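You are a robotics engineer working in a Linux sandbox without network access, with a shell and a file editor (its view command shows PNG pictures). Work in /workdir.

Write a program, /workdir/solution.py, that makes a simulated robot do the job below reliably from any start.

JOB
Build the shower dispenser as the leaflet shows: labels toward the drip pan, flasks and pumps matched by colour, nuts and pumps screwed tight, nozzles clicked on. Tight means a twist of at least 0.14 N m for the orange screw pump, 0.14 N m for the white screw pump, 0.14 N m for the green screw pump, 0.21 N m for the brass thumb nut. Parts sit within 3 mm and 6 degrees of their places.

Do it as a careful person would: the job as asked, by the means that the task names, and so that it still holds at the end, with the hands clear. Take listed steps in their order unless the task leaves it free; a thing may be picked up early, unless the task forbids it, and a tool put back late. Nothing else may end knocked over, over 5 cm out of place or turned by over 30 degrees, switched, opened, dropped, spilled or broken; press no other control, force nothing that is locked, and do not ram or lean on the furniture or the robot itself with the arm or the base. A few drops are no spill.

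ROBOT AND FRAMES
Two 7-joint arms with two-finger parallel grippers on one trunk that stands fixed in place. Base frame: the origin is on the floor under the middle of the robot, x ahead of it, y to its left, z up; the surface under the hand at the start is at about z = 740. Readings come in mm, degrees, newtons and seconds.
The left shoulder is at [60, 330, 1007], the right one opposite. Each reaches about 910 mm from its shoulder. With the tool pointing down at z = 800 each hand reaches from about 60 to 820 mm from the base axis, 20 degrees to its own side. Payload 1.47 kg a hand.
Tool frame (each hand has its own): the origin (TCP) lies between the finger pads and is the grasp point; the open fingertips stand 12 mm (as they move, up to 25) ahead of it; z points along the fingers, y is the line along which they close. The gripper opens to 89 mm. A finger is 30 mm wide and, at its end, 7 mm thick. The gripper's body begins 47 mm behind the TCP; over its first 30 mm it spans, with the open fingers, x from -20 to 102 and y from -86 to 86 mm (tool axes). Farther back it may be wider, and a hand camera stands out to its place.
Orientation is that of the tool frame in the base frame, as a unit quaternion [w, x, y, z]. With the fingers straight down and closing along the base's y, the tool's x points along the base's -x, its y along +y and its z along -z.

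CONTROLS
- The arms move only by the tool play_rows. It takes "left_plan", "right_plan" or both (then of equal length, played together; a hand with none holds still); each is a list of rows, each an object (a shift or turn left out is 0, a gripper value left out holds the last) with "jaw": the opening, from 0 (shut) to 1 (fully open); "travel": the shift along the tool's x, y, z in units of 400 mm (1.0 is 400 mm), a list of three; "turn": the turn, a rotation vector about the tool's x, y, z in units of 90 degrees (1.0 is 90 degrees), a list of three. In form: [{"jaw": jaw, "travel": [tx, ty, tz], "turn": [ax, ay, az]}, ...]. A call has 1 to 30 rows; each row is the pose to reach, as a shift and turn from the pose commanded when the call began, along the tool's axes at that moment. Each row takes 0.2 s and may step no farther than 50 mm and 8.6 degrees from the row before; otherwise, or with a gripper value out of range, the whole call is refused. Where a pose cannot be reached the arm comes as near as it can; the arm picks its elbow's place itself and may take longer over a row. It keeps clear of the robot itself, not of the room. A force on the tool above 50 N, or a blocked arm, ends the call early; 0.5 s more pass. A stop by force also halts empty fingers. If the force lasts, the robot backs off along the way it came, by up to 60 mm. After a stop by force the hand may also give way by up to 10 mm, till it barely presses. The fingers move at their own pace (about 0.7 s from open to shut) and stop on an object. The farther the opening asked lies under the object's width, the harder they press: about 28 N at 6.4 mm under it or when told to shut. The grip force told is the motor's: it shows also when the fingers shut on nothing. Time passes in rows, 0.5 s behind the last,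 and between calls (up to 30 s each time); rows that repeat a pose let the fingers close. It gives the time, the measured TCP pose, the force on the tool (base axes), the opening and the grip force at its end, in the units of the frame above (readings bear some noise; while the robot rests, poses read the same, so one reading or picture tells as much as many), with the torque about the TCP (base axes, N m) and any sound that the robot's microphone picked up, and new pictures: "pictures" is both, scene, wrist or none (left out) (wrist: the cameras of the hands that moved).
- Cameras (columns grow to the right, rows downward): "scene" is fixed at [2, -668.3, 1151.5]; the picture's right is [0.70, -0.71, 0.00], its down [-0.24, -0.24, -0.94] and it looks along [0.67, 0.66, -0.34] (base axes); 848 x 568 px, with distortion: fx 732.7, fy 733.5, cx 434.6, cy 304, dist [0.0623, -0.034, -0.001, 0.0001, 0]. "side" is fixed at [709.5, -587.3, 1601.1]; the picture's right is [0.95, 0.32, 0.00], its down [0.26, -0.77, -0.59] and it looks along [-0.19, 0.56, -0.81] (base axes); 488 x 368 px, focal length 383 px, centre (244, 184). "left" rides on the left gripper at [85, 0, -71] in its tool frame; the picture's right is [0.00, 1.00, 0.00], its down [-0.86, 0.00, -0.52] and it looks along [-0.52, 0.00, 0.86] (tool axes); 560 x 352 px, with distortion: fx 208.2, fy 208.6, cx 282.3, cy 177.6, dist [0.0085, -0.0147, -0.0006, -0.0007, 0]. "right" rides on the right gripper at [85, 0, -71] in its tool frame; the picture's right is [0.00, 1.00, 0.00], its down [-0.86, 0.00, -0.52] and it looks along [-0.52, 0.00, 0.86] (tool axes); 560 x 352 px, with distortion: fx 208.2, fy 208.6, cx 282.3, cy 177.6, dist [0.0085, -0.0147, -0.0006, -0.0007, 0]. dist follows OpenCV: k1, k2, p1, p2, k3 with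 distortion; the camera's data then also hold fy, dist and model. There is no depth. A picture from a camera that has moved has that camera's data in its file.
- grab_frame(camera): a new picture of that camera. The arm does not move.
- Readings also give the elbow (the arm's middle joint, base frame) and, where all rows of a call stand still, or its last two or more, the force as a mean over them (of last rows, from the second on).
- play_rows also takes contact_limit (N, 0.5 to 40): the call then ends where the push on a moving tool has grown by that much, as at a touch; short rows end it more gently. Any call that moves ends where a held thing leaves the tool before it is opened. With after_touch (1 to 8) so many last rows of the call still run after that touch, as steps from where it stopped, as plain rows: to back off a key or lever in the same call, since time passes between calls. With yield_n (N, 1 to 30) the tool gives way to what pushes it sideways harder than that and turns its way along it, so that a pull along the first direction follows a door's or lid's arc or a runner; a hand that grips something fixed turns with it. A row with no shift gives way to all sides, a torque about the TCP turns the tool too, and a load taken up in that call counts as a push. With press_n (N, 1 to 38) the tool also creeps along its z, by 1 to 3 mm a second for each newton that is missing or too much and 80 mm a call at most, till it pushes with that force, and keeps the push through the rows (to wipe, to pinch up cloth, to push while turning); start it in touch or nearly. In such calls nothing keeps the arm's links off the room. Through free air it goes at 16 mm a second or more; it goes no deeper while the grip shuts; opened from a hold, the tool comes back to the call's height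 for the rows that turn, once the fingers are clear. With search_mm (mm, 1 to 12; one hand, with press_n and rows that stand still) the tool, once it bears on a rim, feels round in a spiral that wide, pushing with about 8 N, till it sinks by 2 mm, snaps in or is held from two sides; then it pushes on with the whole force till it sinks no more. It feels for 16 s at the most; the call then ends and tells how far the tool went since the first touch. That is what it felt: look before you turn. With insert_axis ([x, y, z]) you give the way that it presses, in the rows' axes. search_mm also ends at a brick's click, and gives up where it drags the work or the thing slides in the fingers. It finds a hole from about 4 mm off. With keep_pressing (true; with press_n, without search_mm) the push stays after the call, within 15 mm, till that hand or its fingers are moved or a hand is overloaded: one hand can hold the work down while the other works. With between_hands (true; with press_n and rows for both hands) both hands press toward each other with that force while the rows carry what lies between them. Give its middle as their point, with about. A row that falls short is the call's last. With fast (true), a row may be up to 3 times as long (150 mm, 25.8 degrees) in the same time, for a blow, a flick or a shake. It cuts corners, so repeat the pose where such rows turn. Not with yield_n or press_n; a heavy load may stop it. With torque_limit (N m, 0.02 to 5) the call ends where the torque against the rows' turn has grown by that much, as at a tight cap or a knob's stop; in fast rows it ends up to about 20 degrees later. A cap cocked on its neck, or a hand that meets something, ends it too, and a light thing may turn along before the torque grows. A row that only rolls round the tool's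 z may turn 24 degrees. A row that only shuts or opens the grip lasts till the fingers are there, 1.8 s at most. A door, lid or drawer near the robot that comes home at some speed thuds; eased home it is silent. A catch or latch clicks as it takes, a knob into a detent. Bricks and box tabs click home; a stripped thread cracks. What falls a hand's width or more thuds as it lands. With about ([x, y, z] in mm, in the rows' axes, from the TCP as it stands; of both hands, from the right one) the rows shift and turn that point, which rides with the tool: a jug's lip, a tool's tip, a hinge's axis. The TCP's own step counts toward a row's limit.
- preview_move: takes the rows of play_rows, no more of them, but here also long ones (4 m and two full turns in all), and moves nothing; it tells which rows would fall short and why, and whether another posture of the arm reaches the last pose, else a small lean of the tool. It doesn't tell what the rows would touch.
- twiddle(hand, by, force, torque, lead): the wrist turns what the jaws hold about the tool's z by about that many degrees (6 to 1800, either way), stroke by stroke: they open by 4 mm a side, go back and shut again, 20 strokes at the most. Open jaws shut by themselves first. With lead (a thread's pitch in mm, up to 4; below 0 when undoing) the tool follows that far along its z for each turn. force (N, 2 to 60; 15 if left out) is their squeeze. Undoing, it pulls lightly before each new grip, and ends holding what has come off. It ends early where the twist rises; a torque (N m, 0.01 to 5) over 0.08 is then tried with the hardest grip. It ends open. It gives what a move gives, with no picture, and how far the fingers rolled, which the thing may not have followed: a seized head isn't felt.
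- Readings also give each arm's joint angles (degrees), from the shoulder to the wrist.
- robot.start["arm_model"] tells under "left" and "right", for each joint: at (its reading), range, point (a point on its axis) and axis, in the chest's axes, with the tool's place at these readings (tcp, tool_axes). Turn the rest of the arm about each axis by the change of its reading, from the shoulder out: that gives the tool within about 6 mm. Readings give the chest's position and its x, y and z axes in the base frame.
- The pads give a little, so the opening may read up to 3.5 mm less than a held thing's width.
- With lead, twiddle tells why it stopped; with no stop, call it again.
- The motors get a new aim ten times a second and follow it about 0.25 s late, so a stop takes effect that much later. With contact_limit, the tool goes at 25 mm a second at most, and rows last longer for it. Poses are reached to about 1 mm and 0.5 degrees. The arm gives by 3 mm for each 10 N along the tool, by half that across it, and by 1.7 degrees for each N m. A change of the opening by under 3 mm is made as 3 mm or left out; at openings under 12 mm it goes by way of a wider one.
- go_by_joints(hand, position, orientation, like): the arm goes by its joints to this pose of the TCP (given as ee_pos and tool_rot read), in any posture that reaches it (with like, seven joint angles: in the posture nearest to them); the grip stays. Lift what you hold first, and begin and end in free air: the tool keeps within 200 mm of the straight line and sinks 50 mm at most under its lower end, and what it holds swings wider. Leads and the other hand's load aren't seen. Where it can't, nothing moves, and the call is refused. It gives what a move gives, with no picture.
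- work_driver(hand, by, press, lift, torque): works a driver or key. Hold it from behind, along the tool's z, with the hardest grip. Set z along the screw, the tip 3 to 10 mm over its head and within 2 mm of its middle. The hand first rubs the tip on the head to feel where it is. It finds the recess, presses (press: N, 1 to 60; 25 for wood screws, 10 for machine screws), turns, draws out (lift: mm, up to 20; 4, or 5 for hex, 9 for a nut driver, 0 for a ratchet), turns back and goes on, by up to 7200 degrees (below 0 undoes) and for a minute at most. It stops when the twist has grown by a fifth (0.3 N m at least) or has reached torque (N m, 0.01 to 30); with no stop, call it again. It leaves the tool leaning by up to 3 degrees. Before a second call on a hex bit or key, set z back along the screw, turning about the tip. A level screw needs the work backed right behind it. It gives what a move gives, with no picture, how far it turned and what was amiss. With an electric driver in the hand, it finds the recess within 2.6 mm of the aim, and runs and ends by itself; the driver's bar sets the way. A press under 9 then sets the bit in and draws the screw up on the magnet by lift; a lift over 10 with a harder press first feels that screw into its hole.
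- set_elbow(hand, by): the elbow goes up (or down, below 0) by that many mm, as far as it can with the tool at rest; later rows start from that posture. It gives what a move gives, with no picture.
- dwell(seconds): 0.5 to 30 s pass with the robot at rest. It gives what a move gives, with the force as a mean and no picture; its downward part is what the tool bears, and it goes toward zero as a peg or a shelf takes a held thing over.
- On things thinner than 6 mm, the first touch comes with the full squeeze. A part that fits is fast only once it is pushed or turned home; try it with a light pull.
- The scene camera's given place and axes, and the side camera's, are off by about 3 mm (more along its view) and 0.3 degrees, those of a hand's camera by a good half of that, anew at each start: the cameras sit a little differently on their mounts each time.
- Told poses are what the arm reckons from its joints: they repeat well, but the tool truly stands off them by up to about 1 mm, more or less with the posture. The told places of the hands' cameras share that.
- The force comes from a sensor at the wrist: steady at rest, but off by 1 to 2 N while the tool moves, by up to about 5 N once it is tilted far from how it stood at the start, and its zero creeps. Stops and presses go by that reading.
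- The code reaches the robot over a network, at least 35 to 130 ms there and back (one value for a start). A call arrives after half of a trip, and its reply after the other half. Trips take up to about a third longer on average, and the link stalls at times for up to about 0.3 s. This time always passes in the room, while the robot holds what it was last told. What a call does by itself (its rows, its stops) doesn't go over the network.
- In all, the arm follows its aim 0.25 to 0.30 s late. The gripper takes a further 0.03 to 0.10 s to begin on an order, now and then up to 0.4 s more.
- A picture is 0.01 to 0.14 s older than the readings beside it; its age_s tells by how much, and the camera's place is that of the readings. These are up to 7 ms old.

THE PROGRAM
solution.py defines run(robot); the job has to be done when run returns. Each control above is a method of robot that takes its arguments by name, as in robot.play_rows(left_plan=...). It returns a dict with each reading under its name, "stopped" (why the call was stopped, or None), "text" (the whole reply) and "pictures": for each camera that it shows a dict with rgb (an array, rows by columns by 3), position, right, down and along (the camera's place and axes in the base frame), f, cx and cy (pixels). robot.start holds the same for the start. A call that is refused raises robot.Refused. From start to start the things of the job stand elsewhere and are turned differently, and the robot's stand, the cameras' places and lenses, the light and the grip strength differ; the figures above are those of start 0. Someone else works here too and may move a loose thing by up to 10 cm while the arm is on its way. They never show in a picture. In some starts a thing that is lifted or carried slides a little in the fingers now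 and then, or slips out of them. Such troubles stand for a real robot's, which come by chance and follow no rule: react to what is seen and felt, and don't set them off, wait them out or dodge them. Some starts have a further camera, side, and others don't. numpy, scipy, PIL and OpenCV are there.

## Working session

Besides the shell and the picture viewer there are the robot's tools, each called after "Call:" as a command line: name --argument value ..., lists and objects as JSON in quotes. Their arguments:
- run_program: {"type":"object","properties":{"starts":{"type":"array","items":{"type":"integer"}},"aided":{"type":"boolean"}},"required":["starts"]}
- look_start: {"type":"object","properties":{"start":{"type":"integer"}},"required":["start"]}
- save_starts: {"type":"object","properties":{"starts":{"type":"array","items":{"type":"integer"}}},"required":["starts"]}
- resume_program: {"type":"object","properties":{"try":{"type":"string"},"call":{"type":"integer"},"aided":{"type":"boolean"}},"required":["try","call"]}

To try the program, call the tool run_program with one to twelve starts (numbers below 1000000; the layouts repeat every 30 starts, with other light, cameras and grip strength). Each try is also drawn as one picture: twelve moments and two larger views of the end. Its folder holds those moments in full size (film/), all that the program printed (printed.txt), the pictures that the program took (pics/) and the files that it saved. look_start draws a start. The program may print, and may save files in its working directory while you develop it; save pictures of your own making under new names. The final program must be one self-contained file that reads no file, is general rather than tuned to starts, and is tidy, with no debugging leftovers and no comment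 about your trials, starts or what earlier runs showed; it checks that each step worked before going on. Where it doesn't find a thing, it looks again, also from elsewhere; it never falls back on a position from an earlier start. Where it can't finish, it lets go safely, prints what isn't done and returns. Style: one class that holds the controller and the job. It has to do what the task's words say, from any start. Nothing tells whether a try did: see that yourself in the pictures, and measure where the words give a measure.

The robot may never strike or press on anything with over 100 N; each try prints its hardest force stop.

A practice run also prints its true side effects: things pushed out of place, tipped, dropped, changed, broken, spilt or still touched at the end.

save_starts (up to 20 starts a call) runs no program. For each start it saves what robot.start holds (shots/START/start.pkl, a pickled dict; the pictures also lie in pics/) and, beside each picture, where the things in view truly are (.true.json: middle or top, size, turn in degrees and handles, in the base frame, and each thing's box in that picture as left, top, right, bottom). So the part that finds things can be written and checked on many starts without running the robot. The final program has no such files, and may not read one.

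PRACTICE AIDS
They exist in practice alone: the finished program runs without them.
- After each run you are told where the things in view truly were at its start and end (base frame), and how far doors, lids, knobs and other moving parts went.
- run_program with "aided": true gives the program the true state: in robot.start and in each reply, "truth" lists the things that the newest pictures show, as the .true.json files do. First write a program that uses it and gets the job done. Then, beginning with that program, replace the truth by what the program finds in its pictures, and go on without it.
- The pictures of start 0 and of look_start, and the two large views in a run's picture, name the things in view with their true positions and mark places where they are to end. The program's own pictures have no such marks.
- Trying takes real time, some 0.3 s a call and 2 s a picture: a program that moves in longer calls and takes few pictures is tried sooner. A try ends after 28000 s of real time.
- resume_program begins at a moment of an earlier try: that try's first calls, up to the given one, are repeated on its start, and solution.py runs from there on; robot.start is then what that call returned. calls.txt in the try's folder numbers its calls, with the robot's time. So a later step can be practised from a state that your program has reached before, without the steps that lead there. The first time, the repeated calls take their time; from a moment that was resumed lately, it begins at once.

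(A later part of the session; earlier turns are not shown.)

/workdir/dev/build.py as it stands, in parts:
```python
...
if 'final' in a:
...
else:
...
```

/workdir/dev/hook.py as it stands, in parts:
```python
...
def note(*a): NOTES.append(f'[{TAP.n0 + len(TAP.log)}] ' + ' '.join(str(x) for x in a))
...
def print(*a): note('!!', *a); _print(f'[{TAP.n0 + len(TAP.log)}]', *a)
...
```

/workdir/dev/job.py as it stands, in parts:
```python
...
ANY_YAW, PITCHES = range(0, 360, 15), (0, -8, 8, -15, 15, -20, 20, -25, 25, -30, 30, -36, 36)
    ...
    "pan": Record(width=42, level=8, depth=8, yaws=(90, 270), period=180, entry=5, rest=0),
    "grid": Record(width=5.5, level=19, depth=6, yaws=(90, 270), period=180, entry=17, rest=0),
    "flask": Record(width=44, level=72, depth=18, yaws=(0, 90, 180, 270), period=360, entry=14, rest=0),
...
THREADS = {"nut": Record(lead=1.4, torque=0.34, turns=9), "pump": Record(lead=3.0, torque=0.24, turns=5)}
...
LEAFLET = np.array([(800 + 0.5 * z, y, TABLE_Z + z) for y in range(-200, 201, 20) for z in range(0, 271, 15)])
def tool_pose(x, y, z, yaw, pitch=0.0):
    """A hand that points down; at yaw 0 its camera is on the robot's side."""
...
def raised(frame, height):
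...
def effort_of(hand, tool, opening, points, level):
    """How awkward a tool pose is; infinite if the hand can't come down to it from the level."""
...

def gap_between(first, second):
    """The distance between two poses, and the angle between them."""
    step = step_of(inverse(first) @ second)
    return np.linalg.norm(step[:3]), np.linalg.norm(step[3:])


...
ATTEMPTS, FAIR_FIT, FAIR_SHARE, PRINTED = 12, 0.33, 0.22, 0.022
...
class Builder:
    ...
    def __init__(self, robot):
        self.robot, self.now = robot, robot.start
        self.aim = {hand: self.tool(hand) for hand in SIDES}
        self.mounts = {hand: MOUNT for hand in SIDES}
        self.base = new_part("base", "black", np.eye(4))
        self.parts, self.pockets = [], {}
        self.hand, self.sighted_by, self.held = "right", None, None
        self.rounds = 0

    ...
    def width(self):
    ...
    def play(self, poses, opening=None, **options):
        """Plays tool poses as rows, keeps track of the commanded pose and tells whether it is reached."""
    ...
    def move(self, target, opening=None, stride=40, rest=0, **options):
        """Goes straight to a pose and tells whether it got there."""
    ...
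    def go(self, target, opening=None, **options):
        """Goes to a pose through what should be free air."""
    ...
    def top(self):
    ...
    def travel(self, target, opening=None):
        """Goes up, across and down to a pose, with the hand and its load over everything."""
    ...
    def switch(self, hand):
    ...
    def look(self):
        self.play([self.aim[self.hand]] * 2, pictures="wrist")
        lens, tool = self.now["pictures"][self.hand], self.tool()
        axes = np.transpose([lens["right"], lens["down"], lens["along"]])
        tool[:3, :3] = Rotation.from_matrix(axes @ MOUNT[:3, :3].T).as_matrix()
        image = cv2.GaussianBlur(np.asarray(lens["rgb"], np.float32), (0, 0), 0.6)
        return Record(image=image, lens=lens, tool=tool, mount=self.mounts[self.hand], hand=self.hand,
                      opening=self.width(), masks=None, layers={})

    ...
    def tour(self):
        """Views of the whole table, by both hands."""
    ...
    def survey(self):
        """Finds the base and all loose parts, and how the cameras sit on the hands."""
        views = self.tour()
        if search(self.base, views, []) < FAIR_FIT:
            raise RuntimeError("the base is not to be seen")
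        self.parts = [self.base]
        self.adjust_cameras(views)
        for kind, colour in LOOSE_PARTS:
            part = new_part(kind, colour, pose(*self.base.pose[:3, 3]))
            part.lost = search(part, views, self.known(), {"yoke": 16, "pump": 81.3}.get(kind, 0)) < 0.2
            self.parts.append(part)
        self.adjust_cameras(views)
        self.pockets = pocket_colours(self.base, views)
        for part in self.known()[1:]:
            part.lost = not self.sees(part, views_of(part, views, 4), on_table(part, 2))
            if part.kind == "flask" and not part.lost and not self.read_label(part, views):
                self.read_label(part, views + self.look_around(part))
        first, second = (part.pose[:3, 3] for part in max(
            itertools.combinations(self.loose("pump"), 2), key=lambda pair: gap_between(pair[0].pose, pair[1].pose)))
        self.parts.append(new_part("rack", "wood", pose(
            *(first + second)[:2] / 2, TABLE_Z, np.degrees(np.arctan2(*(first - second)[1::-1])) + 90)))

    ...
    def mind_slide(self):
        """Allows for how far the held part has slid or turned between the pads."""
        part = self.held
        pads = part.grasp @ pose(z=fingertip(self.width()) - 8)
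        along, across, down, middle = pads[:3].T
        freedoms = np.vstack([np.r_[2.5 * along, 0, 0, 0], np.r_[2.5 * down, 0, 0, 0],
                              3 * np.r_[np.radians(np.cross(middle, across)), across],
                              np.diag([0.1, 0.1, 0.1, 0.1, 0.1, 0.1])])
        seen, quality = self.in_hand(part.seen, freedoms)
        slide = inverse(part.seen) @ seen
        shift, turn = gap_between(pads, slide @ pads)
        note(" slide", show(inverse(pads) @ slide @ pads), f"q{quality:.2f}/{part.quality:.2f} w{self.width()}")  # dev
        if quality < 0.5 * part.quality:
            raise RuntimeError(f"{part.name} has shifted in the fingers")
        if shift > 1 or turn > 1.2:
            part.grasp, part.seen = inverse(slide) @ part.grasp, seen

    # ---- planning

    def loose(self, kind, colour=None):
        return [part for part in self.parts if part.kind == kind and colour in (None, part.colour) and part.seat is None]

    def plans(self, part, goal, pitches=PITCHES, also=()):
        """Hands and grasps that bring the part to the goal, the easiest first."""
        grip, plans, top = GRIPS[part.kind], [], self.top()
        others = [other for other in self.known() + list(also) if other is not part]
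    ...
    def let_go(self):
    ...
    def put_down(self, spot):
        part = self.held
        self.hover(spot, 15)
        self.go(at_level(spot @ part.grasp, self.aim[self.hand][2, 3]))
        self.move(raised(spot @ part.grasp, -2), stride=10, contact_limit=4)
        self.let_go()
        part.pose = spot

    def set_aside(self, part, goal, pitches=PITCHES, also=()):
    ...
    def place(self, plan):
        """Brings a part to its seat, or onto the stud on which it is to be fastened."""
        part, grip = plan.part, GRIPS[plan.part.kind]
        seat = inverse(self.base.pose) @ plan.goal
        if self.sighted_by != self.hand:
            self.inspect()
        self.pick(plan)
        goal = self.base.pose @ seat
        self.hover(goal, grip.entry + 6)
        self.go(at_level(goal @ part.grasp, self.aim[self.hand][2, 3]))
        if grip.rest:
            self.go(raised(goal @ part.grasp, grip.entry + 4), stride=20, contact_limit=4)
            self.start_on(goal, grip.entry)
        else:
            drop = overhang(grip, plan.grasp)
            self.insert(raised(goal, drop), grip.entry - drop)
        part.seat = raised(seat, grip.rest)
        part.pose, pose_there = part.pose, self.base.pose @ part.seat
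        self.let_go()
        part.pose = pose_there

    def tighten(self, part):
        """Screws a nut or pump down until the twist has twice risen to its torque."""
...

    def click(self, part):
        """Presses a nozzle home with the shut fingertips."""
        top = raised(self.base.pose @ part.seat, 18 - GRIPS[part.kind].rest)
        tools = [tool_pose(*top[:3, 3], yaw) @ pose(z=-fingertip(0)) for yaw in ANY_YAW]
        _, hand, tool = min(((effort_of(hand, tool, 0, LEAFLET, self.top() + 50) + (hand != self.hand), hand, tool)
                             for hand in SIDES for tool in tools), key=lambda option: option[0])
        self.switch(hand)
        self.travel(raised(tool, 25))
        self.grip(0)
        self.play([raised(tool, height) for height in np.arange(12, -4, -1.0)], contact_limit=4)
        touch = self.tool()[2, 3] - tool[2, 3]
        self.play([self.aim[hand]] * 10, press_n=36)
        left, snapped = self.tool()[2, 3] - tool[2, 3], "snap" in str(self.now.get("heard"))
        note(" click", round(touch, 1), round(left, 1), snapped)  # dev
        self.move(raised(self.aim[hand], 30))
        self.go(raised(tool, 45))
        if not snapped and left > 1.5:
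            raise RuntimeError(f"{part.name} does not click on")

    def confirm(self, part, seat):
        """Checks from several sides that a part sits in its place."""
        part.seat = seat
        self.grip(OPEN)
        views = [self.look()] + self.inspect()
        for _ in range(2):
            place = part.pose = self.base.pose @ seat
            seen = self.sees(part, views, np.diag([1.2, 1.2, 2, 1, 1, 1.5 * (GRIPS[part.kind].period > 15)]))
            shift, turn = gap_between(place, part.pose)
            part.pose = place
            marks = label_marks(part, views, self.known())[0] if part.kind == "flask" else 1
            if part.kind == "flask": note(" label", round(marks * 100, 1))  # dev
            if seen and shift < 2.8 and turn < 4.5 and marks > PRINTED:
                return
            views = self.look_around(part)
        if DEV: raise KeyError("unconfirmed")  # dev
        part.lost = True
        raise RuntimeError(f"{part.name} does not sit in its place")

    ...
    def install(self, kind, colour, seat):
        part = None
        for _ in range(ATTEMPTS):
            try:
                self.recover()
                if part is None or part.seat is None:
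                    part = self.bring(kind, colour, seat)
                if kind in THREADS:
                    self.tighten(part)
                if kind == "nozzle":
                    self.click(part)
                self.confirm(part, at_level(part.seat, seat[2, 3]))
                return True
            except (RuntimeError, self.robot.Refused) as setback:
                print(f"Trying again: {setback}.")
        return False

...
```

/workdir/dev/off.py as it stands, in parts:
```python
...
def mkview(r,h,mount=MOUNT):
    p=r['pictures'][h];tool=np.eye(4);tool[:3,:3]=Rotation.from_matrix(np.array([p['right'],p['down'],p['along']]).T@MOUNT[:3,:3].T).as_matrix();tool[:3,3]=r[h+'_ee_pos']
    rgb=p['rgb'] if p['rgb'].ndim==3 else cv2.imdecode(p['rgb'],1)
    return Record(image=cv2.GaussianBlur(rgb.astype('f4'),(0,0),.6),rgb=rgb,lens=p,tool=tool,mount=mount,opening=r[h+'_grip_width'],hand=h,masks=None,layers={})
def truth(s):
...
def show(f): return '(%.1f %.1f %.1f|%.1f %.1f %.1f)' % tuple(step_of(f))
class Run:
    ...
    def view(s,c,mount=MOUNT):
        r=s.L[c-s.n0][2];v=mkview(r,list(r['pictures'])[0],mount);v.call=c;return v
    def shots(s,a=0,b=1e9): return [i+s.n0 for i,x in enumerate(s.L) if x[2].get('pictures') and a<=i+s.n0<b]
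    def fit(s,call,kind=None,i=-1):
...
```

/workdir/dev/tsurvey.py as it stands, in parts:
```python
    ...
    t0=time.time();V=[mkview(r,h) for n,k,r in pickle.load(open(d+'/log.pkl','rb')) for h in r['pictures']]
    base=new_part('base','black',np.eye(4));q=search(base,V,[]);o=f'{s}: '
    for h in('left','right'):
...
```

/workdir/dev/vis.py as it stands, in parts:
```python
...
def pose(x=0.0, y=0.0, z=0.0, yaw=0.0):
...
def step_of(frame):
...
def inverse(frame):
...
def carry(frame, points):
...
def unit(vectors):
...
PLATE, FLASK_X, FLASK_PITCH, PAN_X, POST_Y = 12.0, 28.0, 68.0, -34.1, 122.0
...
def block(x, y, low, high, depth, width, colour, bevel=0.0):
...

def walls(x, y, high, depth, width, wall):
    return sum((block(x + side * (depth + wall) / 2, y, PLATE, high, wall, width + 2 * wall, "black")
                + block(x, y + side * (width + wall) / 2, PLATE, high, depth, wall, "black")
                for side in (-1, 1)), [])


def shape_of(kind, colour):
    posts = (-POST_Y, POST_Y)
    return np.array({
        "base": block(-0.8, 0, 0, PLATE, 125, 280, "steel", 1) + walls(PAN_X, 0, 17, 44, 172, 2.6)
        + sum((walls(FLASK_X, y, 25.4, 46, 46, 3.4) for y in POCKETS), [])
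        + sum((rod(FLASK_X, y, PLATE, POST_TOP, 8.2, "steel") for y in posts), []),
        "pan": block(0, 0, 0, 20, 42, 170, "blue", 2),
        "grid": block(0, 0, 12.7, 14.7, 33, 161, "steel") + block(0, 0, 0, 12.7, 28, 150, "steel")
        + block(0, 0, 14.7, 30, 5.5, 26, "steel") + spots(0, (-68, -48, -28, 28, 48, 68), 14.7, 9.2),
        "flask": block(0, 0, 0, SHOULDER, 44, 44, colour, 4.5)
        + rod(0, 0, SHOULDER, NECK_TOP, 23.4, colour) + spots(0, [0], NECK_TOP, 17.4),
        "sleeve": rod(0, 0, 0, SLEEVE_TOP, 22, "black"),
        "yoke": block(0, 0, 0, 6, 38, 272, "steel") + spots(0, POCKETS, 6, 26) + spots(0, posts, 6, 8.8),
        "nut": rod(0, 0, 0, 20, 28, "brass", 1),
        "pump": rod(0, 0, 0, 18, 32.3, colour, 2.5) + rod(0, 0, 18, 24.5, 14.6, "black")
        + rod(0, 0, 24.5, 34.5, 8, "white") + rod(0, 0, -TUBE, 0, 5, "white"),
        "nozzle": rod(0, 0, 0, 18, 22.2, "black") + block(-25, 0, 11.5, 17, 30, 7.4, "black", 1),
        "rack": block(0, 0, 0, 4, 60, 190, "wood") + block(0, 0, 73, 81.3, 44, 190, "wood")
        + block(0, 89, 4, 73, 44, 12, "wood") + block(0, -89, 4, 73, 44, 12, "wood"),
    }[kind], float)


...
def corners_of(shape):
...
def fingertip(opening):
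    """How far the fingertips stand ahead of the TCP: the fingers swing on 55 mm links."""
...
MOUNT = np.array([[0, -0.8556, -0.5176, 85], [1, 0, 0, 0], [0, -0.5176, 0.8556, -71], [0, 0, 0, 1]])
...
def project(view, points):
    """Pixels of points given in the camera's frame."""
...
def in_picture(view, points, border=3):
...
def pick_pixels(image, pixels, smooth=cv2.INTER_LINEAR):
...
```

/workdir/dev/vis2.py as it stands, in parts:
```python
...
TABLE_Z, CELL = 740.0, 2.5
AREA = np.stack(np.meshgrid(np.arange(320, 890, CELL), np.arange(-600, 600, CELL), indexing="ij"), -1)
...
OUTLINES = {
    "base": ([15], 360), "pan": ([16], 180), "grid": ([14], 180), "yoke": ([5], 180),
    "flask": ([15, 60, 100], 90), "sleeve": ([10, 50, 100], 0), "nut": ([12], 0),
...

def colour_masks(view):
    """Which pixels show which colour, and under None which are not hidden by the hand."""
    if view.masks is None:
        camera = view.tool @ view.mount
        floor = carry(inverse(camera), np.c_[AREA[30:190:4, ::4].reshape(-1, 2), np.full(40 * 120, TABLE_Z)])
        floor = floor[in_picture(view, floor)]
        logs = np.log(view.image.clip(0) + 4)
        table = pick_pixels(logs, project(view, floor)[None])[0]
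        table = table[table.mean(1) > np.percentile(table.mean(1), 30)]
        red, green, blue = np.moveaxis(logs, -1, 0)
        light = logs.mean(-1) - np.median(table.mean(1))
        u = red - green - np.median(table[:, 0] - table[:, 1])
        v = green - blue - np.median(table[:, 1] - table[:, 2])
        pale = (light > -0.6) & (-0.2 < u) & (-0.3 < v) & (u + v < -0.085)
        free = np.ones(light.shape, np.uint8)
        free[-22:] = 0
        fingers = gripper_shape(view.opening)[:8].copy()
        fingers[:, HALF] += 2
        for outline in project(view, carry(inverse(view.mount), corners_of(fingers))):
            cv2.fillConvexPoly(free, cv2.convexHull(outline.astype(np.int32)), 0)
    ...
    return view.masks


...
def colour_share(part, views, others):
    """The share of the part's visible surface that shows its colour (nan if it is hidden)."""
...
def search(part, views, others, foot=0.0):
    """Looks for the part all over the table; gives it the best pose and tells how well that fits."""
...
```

View /workdir/v/a.png

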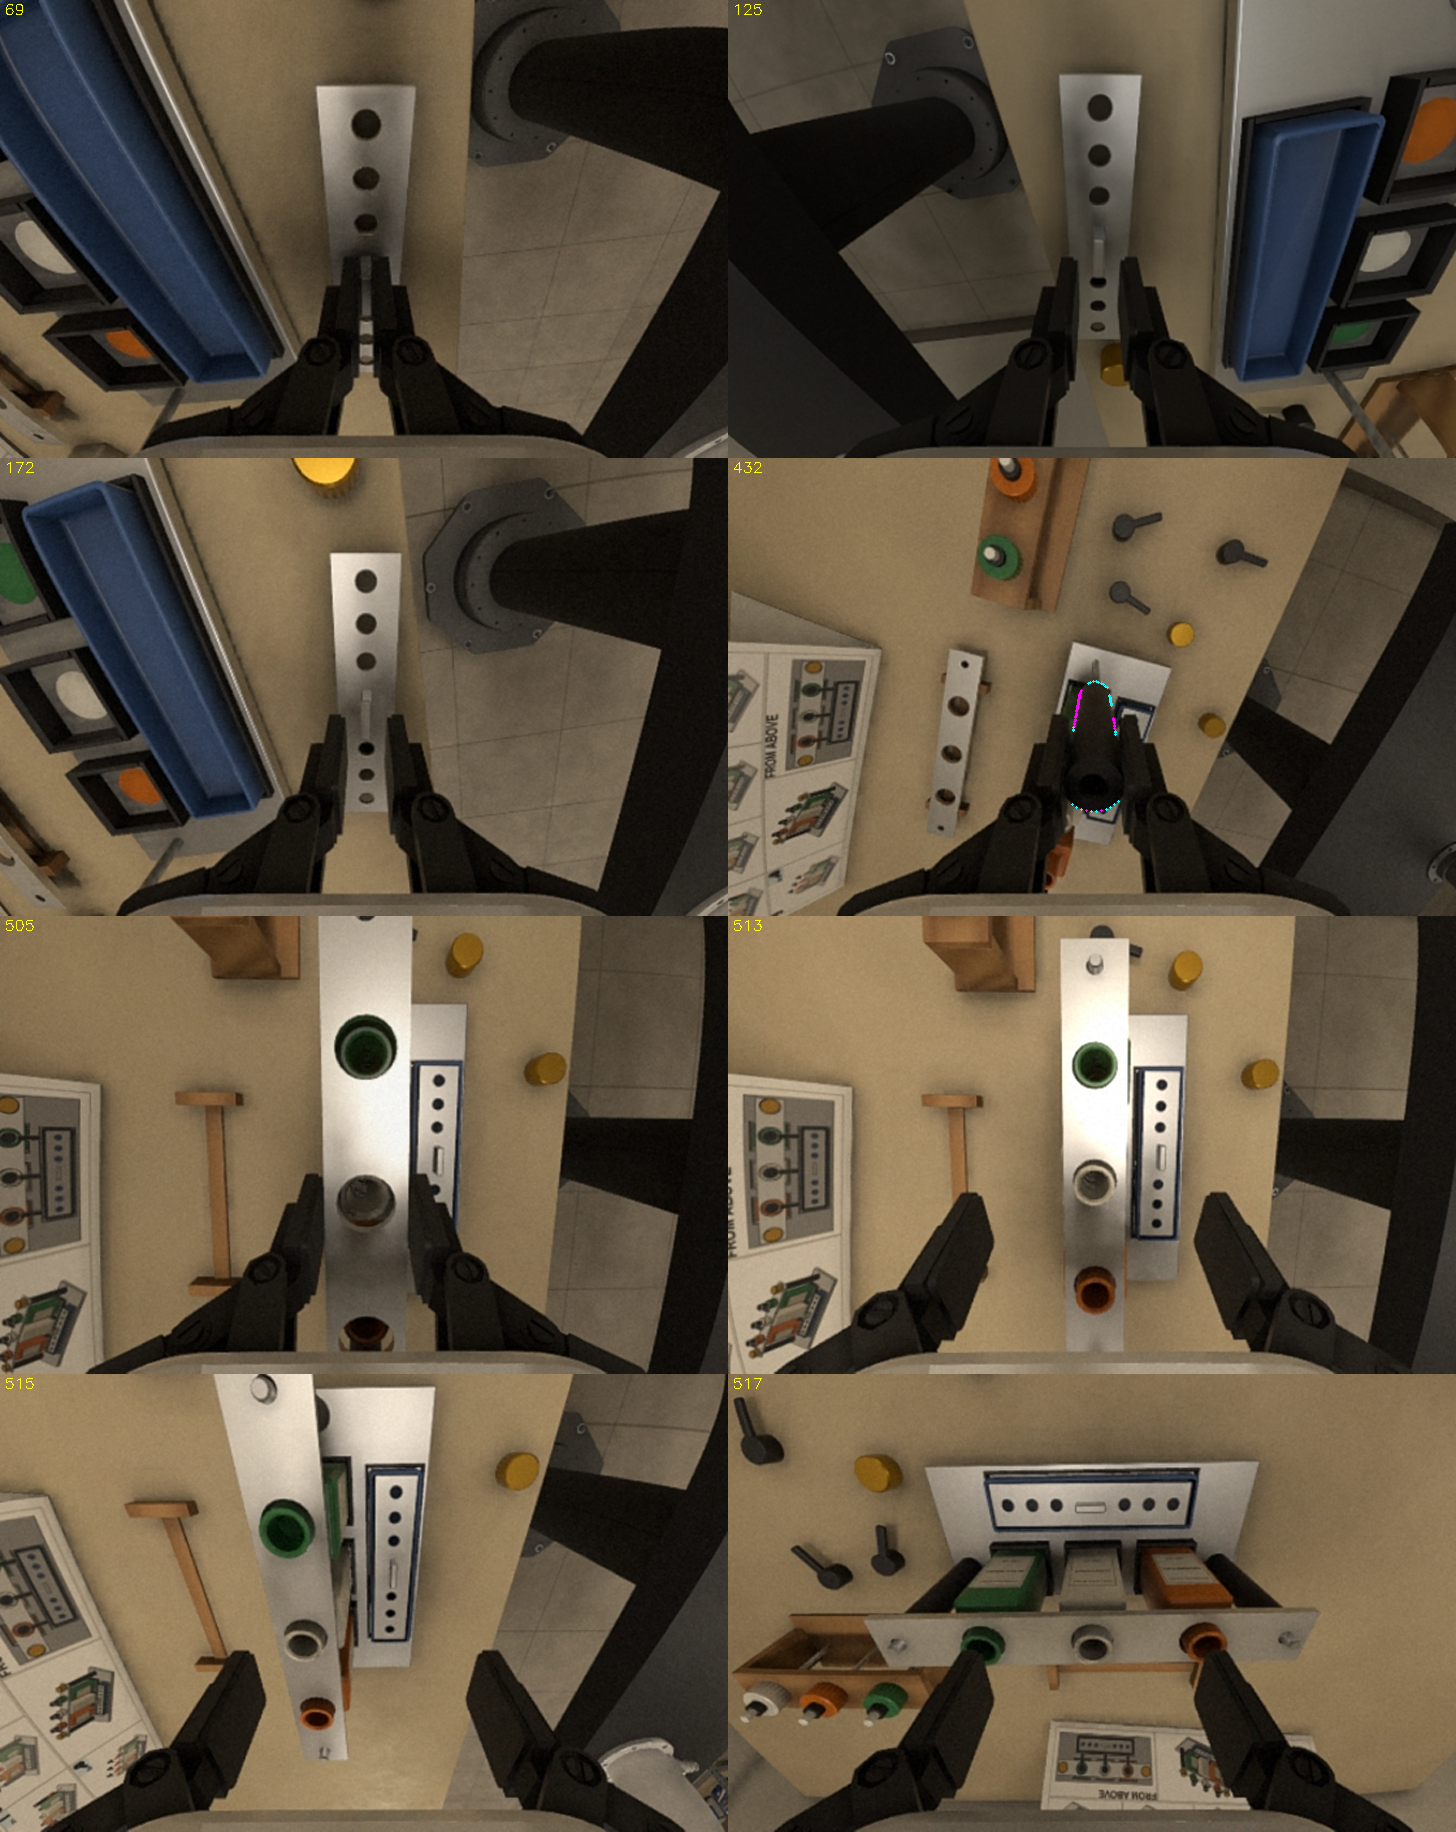

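```bash
cd /workdir && cat > dev/ed.py <<'EOF'
def edit(f,*pairs):
    s=open('/workdir/dev/'+f).read()
    for a,b in zip(pairs[::2],pairs[1::2]):
        assert s.count(a)==1,(s.count(a),a)
        s=s.replace(a,b)
    open('/workdir/dev/'+f,'w').write(s)
def between(f,a,b,new):
    s=open('/workdir/dev/'+f).read();assert s.count(a)==1,(s.count(a),a);i=s.index(a);j=s.index(b,i) if b else len(s)
    open('/workdir/dev/'+f,'w').write(s[:i]+new+s[j:])
EOF
python3 - <<'EOF'
exec(open('dev/ed.py').read())
between('vis2.py','def colour_masks(view):','        pale = ','''def table_colours(view):
    """Brightness, redness and yellowness of all pixels, and of those where the table should be."""
    floor = np.c_[AREA[30:190:2, ::2].reshape(-1, 2), np.full(80 * 240, TABLE_Z)]
    floor = carry(inverse(view.tool @ view.mount), floor)
    tones = np.log(view.image.clip(0) + 4) @ np.float32([[1 / 3, 1, 0], [1 / 3, -1, 1], [1 / 3, 0, -1]])
    table = pick_pixels(tones, project(view, floor[in_picture(view, floor)])[None])[0]
    return tones, table[table[:, 0] >= np.percentile(table[:, 0], 30)]


def table_tint(views):
    return np.median([np.median(table_colours(view)[1][:, 1:], axis=0) for view in views], axis=0)


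def colour_masks(view):
    """Which pixels show which colour, and under None which are not hidden by the hand."""
    if view.masks is None:
        tones, table = table_colours(view)
        likest = np.argsort(np.linalg.norm(table[:, 1:] - view.tint, axis=1))[:1 + len(table) // 5]
        light, u, v = np.moveaxis(tones - [np.median(table[likest, 0]), *view.tint], -1, 0)
''')
edit('vis2.py','"pan": ([16], 180)','"pan": ([2, 18], 180)')
edit('vis.py','''def walls(x, y, high, depth, width, wall):
    return sum((block(x + side * (depth + wall) / 2, y, PLATE, high, wall, width + 2 * wall, "black")
                + block(x, y + side * (width + wall) / 2, PLATE, high, depth, wall, "black")
''','''def walls(x, y, high, depth, width, wall, colour="black", low=PLATE):
    return sum((block(x + side * (depth + wall) / 2, y, low, high, wall, width + 2 * wall, colour)
                + block(x, y + side * (width + wall) / 2, low, high, depth, wall, colour)
''','''"pan": block(0, 0, 0, 20, 42, 170, "blue", 2),''','''"pan": block(0, 0, 0, 3.6, 42, 170, "blue", 1.5) + walls(0, 0, 19.5, 37, 165, 2.3, "blue", 3.6),''')
edit('off.py','opening=r[h+\'_grip_width\'],hand=h,masks=None,layers={})','opening=r[h+\'_grip_width\'],hand=h,masks=None,layers={},tint=None)',
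"v.call=c;return v","v.call=c;v.tint=s.tint(v.hand);return v\n    def tint(s,h):\n        if not hasattr(s,'T'):\n            s.T=pickle.loads(pickle.load(open(s.d+'/cps.pkl','rb'))[200])[2].get('tints') if s.n0 else None\n            if not s.T: V=[mkview(r,k) for n,_,r in s.L[:60] for k in r.get('pictures',{})][:12];s.T={k:table_tint([v for v in V if v.hand==k]) for k in('left','right')}\n        return s.T[h]")
edit('job.py','''        self.mounts = {hand: MOUNT for hand in SIDES}
''','''        self.mounts, self.tints = dict.fromkeys(SIDES, MOUNT), dict.fromkeys(SIDES)
''','opening=self.width(), masks=None','tint=self.tints[self.hand], opening=self.width(), masks=None',
'''        views = self.tour()
        if search''','''        views = self.tour()
        self.tints = {hand: table_tint([view for view in views if view.hand == hand]) for hand in SIDES}
        for view in views:
            view.tint = self.tints[view.hand]
        if search''',
'"grid": Record(width=5.5, level=19,','"grid": Record(width=5.5, level=17,',
'''        freedoms = np.vstack([np.r_[2.5 * along, 0, 0, 0], np.r_[2.5 * down, 0, 0, 0],''','''        freedoms = np.vstack([np.r_[1.5 * along, 0, 0, 0], np.r_[3 * down, 0, 0, 0],''')
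between('job.py','        shift, turn = gap_between(pads, slide @ pads)','    # ---- planning','''        moved = picture_shift(part.shape, part.seen, seen)
        note(" slide", show(inverse(pads) @ slide @ pads), f"px{moved:.1f} q{quality:.2f}/{part.quality:.2f} w{self.width()}")  # dev
        if quality < 0.35 * part.quality:
            raise RuntimeError(f"{part.name} has shifted in the fingers")
        if moved > 1.5:
            part.grasp, part.seen = inverse(slide) @ part.grasp, seen

''')
edit('job.py','''def gap_between(first''','''def picture_shift(shape, first, second):
    """By how many pixels a held shape moves in the hand's picture from one pose in the tool's frame to another."""
    before, after = (carry(inverse(MOUNT) @ frame, corners_of(shape[:1])[0]) for frame in (first, second))
    return 208 * np.linalg.norm(unit(after) - unit(before), axis=1).mean()


def gap_between(first''')
between('job.py','    def click(self, part):','    def confirm(','''    def press(self, part, point, force, yaws=ANY_YAW):
        """Presses a part home with the shut fingertips at a point in the base's frame; gives the height left."""
        tools = [self.base.pose @ tool_pose(*point, yaw) @ pose(z=-fingertip(0)) for yaw in yaws]
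        _, hand, tool = min(((effort_of(hand, tool, 0, LEAFLET, self.top() + 50) + (hand != self.hand), hand, tool)
                             for hand in SIDES for tool in tools), key=lambda option: option[0])
        self.switch(hand)
        self.travel(raised(tool, 30), 0)
        self.move(raised(tool, -4), stride=4, contact_limit=4)
        touch = self.tool()[2, 3] - tool[2, 3]  # dev
        self.play([self.aim[hand]] * 10, press_n=force)
        left, snapped = self.tool()[2, 3] - tool[2, 3], "snap" in str(self.now.get("heard"))
        note(" press", round(touch, 1), round(left, 1), snapped)  # dev
        self.move(raised(self.aim[hand], 30))
        self.go(raised(tool, 45))
        return snapped or left < 2

    def fasten(self, part, seat):
        """Whatever a part needs once it has been let go."""
        x, y, z = seat[:3, 3]
        if part.kind in THREADS:
            self.tighten(part)
        elif part.kind == "nozzle":
            if not any(self.press(part, (x, y, z + 18), force) for force in (34, 38)):
                raise RuntimeError("the nozzle does not click on")
        elif part.kind == "yoke":
            for _ in range(3):
                if all([self.press(part, (x, side * FLASK_PITCH / 2, z + 6), 10, (90, 270)) for side in (-1, 1)]):
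                    break

''')
edit('job.py','''                if kind in THREADS:
                    self.tighten(part)
                if kind == "nozzle":
                    self.click(part)
''','''                self.fasten(part, seat)
''','''            shift, turn = gap_between(place, part.pose)
            part.pose = place
''','''            off, part.pose = abs(step_of(inverse(place) @ part.pose)), place
''','shift < 2.8 and turn < 4.5 and','(off < [3, 3, 3.5, 3, 3, 5]).all() and',
'''        part.pose, pose_there = part.pose, self.base.pose @ part.seat
        self.let_go()
        part.pose = pose_there
''','''        self.let_go()
        part.pose = self.base.pose @ part.seat
''')
edit('job.py','self.press(part, (x, y, z + 18), force)','self.press((x, y, z + 18), force)','self.press(part, (x, side','self.press((x, side','def press(self, part, point','def press(self, point',
'"""Presses a part home with the shut fingertips at a point in the base\'s frame; gives the height left."""','"""Presses with the shut fingertips down to a point on the dispenser; tells whether it got home."""')
EOF
cat > dev/q.py <<'EOF'
exec(open('dev/off.py').read())
R=Run('017_start31')
for c,k in((126,'grid'),(173,'grid'),(315,'grid'),(62,'pan'),(40,'pan'),(42,'pan'),(45,'pan'),(50,'pan'),(420,'sleeve'),(492,'sleeve')):
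    p,V,O=R.fit(c,k);p.pose=p.before;q=fit(p,V,O,p.fr);print(c,k,round(p.q,2),round(q,2),show(inverse(p.before)@p.pose),colour_share(p,V,O))
EOF
python3 dev/q.py
sed -i 's/^    base=new_part/    for h in("left","right"):\n        T=table_tint([v for v in V if v.hand==h])\n        for v in V:\n            if v.hand==h: v.tint=T\n    base=new_part/' dev/tsurvey.py; timeout 500 python3 dev/tsurvey.py 0 12 14 23 24 28 | grep base
```

```text
126 grid 0.82 0.82 (0.6 0.1 0.0|0.0 0.0 0.0) 0.9761001
173 grid 0.85 0.85 (0.1 0.1 0.0|0.0 0.0 0.0) 0.9806185
315 grid 0.34 0.96 (-0.4 1.2 1.1|-0.1 0.6 -0.3) 0.99445844
62 pan 0.78 0.91 (0.1 0.2 -0.7|0.8 0.3 0.2) 0.9292497
40 pan 0.76 0.74 (0.7 -0.8 0.0|0.0 0.0 -0.2) 0.8581055
42 pan 0.81 0.81 (-0.2 -0.1 0.7|0.0 0.0 -0.2) 0.9232832
45 pan 0.88 0.85 (0.3 0.3 0.3|-0.4 -0.3 -0.0) 0.9287226
50 pan 0.93 0.89 (0.0 0.2 -0.6|0.4 0.0 0.0) 0.9689883
420 sleeve 0.95 0.95 (-0.6 -0.5 2.7|0.1 0.0 -0.0) 0.88983744
492 sleeve 0.82 0.82 (-0.6 -0.2 2.3|-0.2 0.2 0.0) 0.9799366
0 base 0.48 fla 0.61/0.69/1.1/1 fla 0.79/0.75/0.7/1 sle 0.97/1.00/0.9 sle 0.69/0.94/0.8 pan 0.76/0.81/0.8/-0 yok 0.75/1.00/0.3/0 gri 0.63/1.00/0.4/-0 fla 0.52/0.95/0.2/-0 nut 0.82/0.98/71.8 nut 0.65/0.96/0.9 pum 0.53/1.00/0.3 pum 0.54/0.94/0.2 pum 0.60/0.66/0.3 noz 0.96/0.99/0.4/1 noz 0.92/0.57/0.3/0 noz 0.91/0.57/0.7/-0  t=30
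12 base 0.36 fla 0.51/0.82/0.6/-0 fla 0.66/0.94/0.9/-1 sle 0.93/1.00/1.0 sle 0.89/0.89/0.8 pan 0.70/0.90/1.3/-0 yok 0.83/1.00/1.2/-0 gri 0.62/1.00/0.3/-0 fla 0.59/0.94/0.3/1 nut 0.80/0.99/1.1 nut 0.76/0.97/71.5 pum 0.55/1.00/1.2 pum 0.58/0.96/0.9 pum 0.62/0.65/1.2 noz 0.90/0.99/1.1/-0 noz 0.90/1.00/0.4/0 noz 0.95/0.70/0.9/0  t=28
14 base 0.61 fla 0.77/1.00/0.8/1 fla 0.72/0.88/1.2/-1 sle 0.96/0.99/0.8 sle 0.81/0.87/1.0 pan 0.65/0.91/0.6/0 yok 0.78/1.00/0.0/0 gri 0.62/1.00/0.9/-1 fla 0.50/0.97/1.0/-1 nut 0.91/0.95/92.1 nut 0.80/0.98/0.7 pum 0.57/1.00/0.6 pum 0.55/0.94/0.4 pum 0.57/0.68/0.8 noz 0.95/0.99/1.4/-0 noz 0.97/0.99/1.1/0 noz 0.94/0.84/0.9/-0  t=29
23 base 0.52 fla 0.75/1.00/0.6/0 fla 0.65/0.84/0.4/-0 sle 0.94/0.99/0.4 sle 0.86/0.98/1.1 pan 0.79/0.86/0.4/-0 yok 0.78/1.00/1.1/-0 gri 0.63/0.99/1.2/0 fla 0.37/0.55/1.0/1 nut 0.74/0.96/1.5 nut 0.76/0.95/60.6 pum 0.55/1.00/1.4 pum 0.53/0.94/1.1 pum 0.60/0.63/1.5 noz 0.91/0.97/0.8/-0 noz 0.84/1.00/1.3/0 noz 0.91/0.59/1.2/1  t=29
24 base 0.45 fla 0.67/0.89/1.2/-0 fla 0.80/0.78/0.8/-1 sle 0.96/1.00/0.4 sle 0.73/0.96/1.1 pan 0.77/0.89/1.6/0 yok 0.77/0.99/0.5/-0 gri 0.62/0.99/1.1/0 fla 0.33/0.49/1.1/-0 nut 0.76/0.98/1.2 nut 0.70/0.52/67.7 pum 0.51/0.99/0.7 pum 0.56/0.95/0.6 pum 0.58/0.64/1.0 noz 0.95/1.00/1.5/1 noz 0.93/0.99/1.9/1 noz 0.84/0.95/1.3/-0  t=30
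28 base 0.53 fla 0.78/0.96/0.6/1 fla 0.67/0.82/0.5/2 sle 0.96/0.99/0.2 sle 0.92/1.00/1.2 pan 0.79/0.88/0.3/0 yok 0.83/1.00/0.9/-0 gri 0.64/0.97/0.9/0 fla 0.50/0.89/0.7/0 nut 0.87/0.99/86.1 nut 0.78/0.51/0.3 pum 0.59/0.99/1.1 pum 0.58/0.95/0.8 pum 0.58/0.64/1.2 noz 0.96/1.00/1.2/0 noz 0.95/0.87/1.0/0 noz 0.84/0.99/0.3/0  t=29
```

```bash
cd /workdir && python3 - <<'EOF'
exec(open('dev/ed.py').read())
edit('job.py','if search(self.base, views, []) < FAIR_FIT:','if search(self.base, views, []) < 0.15:')
EOF
python3 dev/build.py
```

```text
(no output)
```

Call:
run_program --starts '[32,33,34,35]'

```text
start 32: the program ran to its end; ended at 1452 s after 611 calls; force stops 0; side effects: none; picture: runs/018_start32/film.png
truly, at the start (base frame, mm): dispenser base middle [579.0, -26.0, 809.0], turned -100.0 degrees; square shampoo flask middle [590.0, 366.0, 803.0], turned -72.0 degrees; square conditioner flask middle [688.0, 237.0, 803.0], turned -74.0 degrees; square body wash flask middle [709.0, 319.0, 803.0], turned -99.0 degrees; yoke plate middle [715.0, 0.0, 759.0], turned -90.0 degrees; post sleeve middle [626.0, 232.0, 793.0], turned -68.0 degrees; post sleeve middle [528.0, 311.0, 793.0], turned -112.0 degrees; blue drip pan middle [429.0, 182.0, 750.0], turned -86.0 degrees; drip grid middle [459.0, -78.0, 755.0], turned -90.0 degrees; orange screw pump middle [670.0, -300.0, 803.0], turned -90.0 degrees; black nozzle middle [529.0, -223.0, 749.0], turned -119.0 degrees; white screw pump middle [670.0, -360.0, 803.0], turned -90.0 degrees; black nozzle middle [565.0, -306.0, 749.0], turned -116.0 degrees; green screw pump middle [670.0, -240.0, 803.0], turned -90.0 degrees; black nozzle middle [573.0, -413.0, 749.0], turned -109.0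 degrees; brass thumb nut middle [435.0, -238.0, 750.0], turned -99.0 degrees
truly, at the end (base frame, mm): dispenser base middle [579.0, -26.0, 809.0], turned -100.0 degrees; square shampoo flask middle [619.0, 36.0, 815.0], turned -99.0 degrees; square conditioner flask middle [607.0, -31.0, 815.0], turned -99.0 degrees; square body wash flask middle [595.0, -99.0, 816.0], turned -100.0 degrees; yoke plate middle [608.0, -31.0, 861.0], turned -100.0 degrees; post sleeve middle [585.0, -151.0, 805.0], turned -19.0 degrees; post sleeve middle [630.0, 89.0, 805.0], turned -123.0 degrees; blue drip pan middle [547.0, -20.0, 762.0], turned -101.0 degrees; drip grid middle [547.0, -19.0, 771.0], turned -101.0 degrees; orange screw pump middle [619.0, 36.0, 848.0], turned -39.0 degrees; black nozzle middle [529.0, -223.0, 749.0], turned -119.0 degrees; white screw pump middle [607.0, -31.0, 848.0], turned 82.0 degrees; black nozzle middle [565.0, -306.0, 749.0], turned -116.0 degrees; green screw pump middle [420.0, 0.0, 793.0], turned -75.0 degrees; black nozzle middle [573.0, -413.0, 749.0], turned -109.0 degrees; brass thumb nut middle [629.0, 89.0, 874.0], turned -90.0 degrees
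[572] Trying again: the green pump is not where it was.
[611] part)
    ~~~~~~~~~^^^^^^
  File "solution.py", line 910, in find
    if DEV: raise KeyError("lost")  # dev
            ^^^^^^^^^^^^^^^^^^^^^^
KeyError: 'lost'

start 33: the program ran to its end; ended at 1555 s after 607 calls; force stops 0; side effects: none; picture: runs/018_start33/film.png
truly, at the start (base frame, mm): dispenser base middle [586.0, -31.0, 809.0], turned -79.0 degrees; square shampoo flask middle [664.0, 378.0, 803.0], turned -64.0 degrees; square conditioner flask middle [695.0, 242.0, 803.0], turned -97.0 degrees; square body wash flask middle [767.0, 256.0, 803.0], turned -113.0 degrees; yoke plate middle [715.0, 0.0, 759.0], turned -90.0 degrees; post sleeve middle [663.0, 176.0, 793.0], turned -86.0 degrees; post sleeve middle [569.0, 188.0, 793.0], turned -67.0 degrees; blue drip pan middle [491.0, 257.0, 750.0], turned -101.0 degrees; drip grid middle [463.0, -96.0, 755.0], turned -92.0 degrees; orange screw pump middle [670.0, -300.0, 803.0], turned -90.0 degrees; black nozzle middle [582.0, -216.0, 749.0], turned -100.0 degrees; white screw pump middle [670.0, -360.0, 803.0], turned -90.0 degrees; black nozzle middle [535.0, -290.0, 749.0], turned -81.0 degrees; green screw pump middle [670.0, -240.0, 803.0], turned -90.0 degrees; black nozzle middle [459.0, -382.0, 749.0], turned -52.0 degrees; brass thumb nut middle [417.0, -222.0, 750.0], turned -82.0 degrees
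truly, at the end (base frame, mm): dispenser base middle [586.0, -31.0, 809.0], turned -79.0 degrees; square shampoo flask middle [603.0, 42.0, 815.0], turned -79.0 degrees; square conditioner flask middle [615.0, -25.0, 815.0], turned -78.0 degrees; square body wash flask middle [627.0, -92.0, 815.0], turned -78.0 degrees; yoke plate middle [616.0, -26.0, 861.0], turned -79.0 degrees; post sleeve middle [638.0, -145.0, 805.0], turned -45.0 degrees; post sleeve middle [593.0, 94.0, 805.0], turned -41.0 degrees; blue drip pan middle [554.0, -36.0, 762.0], turned -79.0 degrees; drip grid middle [555.0, -37.0, 771.0], turned -80.0 degrees; orange screw pump middle [603.0, 42.0, 848.0], turned 71.0 degrees; black nozzle middle [582.0, -216.0, 749.0], turned -100.0 degrees; white screw pump middle [615.0, -25.0, 848.0], turned -18.0 degrees; black nozzle middle [535.0, -290.0, 749.0], turned -81.0 degrees; green screw pump middle [627.0, -92.0, 848.0], turned -78.0 degrees; black nozzle middle [550.0, 75.0, 761.0], turned 154.0 degrees; brass thumb nut middle [592.0, 95.0, 874.0], turned -82.0 degrees
[607] 
  File "solution.py", line 1206, in confirm
    if DEV: raise KeyError("unconfirmed")  # dev
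            ^^^^^^^^^^^^^^^^^^^^^^^^^^^^^
KeyError: 'unconfirmed'

start 34: the program ran to its end; ended at 2138 s after 903 calls; force stops 0; side effects: none; picture: runs/018_start34/film.png
truly, at the start (base frame, mm): dispenser base middle [554.0, 32.0, 809.0], turned -83.0 degrees; square shampoo flask middle [744.0, 407.0, 803.0], turned -100.0 degrees; square conditioner flask middle [728.0, 214.0, 803.0], turned -85.0 degrees; square body wash flask middle [634.0, 315.0, 803.0], turned -112.0 degrees; yoke plate middle [715.0, 0.0, 759.0], turned -90.0 degrees; post sleeve middle [579.0, 248.0, 793.0], turned -59.0 degrees; post sleeve middle [675.0, 193.0, 793.0], turned -94.0 degrees; blue drip pan middle [481.0, 290.0, 750.0], turned -82.0 degrees; drip grid middle [413.0, 83.0, 755.0], turned -87.0 degrees; orange screw pump middle [670.0, -300.0, 803.0], turned -90.0 degrees; black nozzle middle [426.0, -200.0, 749.0], turned -93.0 degrees; white screw pump middle [670.0, -360.0, 803.0], turned -90.0 degrees; black nozzle middle [518.0, -297.0, 749.0], turned -68.0 degrees; green screw pump middle [670.0, -240.0, 803.0], turned -90.0 degrees; black nozzle middle [566.0, -396.0, 749.0], turned -85.0 degrees; brass thumb nut middle [409.0, -256.0, 750.0], turned -83.0 degrees
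truly, at the end (base frame, mm): dispenser base middle [554.0, 32.0, 809.0], turned -83.0 degrees; square shampoo flask middle [575.0, 103.0, 815.0], turned -83.0 degrees; square conditioner flask middle [583.0, 36.0, 815.0], turned -83.0 degrees; square body wash flask middle [591.0, -32.0, 815.0], turned -83.0 degrees; yoke plate middle [583.0, 36.0, 861.0], turned -83.0 degrees; post sleeve middle [569.0, 157.0, 805.0], turned -52.0 degrees; post sleeve middle [598.0, -86.0, 805.0], turned -42.0 degrees; blue drip pan middle [522.0, 28.0, 762.0], turned -83.0 degrees; drip grid middle [522.0, 27.0, 771.0], turned -83.0 degrees; orange screw pump middle [575.0, 103.0, 848.0], turned 97.0 degrees; black nozzle middle [561.0, 102.0, 900.0], turned -83.0 degrees; white screw pump middle [583.0, 36.0, 848.0], turned 97.0 degrees; black nozzle middle [513.0, -63.0, 773.0], turned -91.0 degrees; green screw pump middle [591.0, -32.0, 848.0], turned -68.0 degrees; black nozzle middle [569.0, 34.0, 900.0], turned -84.0 degrees; brass thumb nut middle [568.0, 157.0, 874.0], turned -72.0 degrees
[360] Trying again: the nut does not get tight.
[593] Trying again: the nozzle has shifted in the fingers.
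[645] Trying again: the nozzle has shifted in the fingers.
[694] Trying again: the nozzle is not where it was.
[778] Trying again: the nozzle slipped out of the fingers.
[815] Trying again: the nozzle did not come between the fingers.
[903] 
  File "solution.py", line 1206, in confirm
    if DEV: raise KeyError("unconfirmed")  # dev
            ^^^^^^^^^^^^^^^^^^^^^^^^^^^^^
KeyError: 'unconfirmed'

start 35: the program ran to its end; ended at 311 s after 163 calls; force stops 0; side effects: none; picture: runs/018_start35/film.png
truly, at the start (base frame, mm): dispenser base middle [590.0, -16.0, 809.0], turned -85.0 degrees; square shampoo flask middle [760.0, 366.0, 803.0], turned -121.0 degrees; square conditioner flask middle [708.0, 194.0, 803.0], turned -119.0 degrees; square body wash flask middle [615.0, 271.0, 803.0], turned -98.0 degrees; yoke plate middle [715.0, 0.0, 759.0], turned -90.0 degrees; post sleeve middle [590.0, 184.0, 793.0], turned -51.0 degrees; post sleeve middle [499.0, 172.0, 793.0], turned -99.0 degrees; blue drip pan middle [440.0, 323.0, 750.0], turned -89.0 degrees; drip grid middle [467.0, 44.0, 755.0], turned -101.0 degrees; orange screw pump middle [670.0, -300.0, 803.0], turned -90.0 degrees; black nozzle middle [523.0, -211.0, 749.0], turned -71.0 degrees; white screw pump middle [670.0, -360.0, 803.0], turned -90.0 degrees; black nozzle middle [531.0, -279.0, 749.0], turned -69.0 degrees; green screw pump middle [670.0, -240.0, 803.0], turned -90.0 degrees; black nozzle middle [460.0, -406.0, 749.0], turned -88.0 degrees; brass thumb nut middle [436.0, -150.0, 750.0], turned -64.0 degrees
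truly, at the end (base frame, mm): dispenser base middle [590.0, -16.0, 809.0], turned -85.0 degrees; square shampoo flask middle [759.0, 364.0, 804.0], turned -121.0 degrees; square conditioner flask middle [708.0, 194.0, 803.0], turned -119.0 degrees; square body wash flask middle [615.0, 271.0, 803.0], turned -98.0 degrees; yoke plate middle [421.0, 60.0, 743.0], turned -90.0 degrees; post sleeve middle [590.0, 184.0, 793.0], turned -51.0 degrees; post sleeve middle [499.0, 172.0, 793.0], turned -99.0 degrees; blue drip pan middle [557.0, -18.0, 762.0], turned -85.0 degrees; drip grid middle [557.0, -19.0, 771.0], turned -85.0 degrees; orange screw pump middle [670.0, -300.0, 803.0], turned -90.0 degrees; black nozzle middle [523.0, -211.0, 749.0], turned -71.0 degrees; white screw pump middle [670.0, -360.0, 803.0], turned -90.0 degrees; black nozzle middle [531.0, -279.0, 749.0], turned -69.0 degrees; green screw pump middle [670.0, -240.0, 803.0], turned -90.0 degrees; black nozzle middle [460.0, -406.0, 749.0], turned -88.0 degrees; brass thumb nut middle [436.0, -150.0, 750.0], turned -64.0 degrees
[154] Trying again: the orange flask does not go in.
[163] ayer
    return (total / (votes + 0.05)).astype(np.float32)
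           ^^^^^^^^^^^^^^^^^^^^^^^^^^^^^^^
AttributeError: 'float' object has no attribute 'astype'
```

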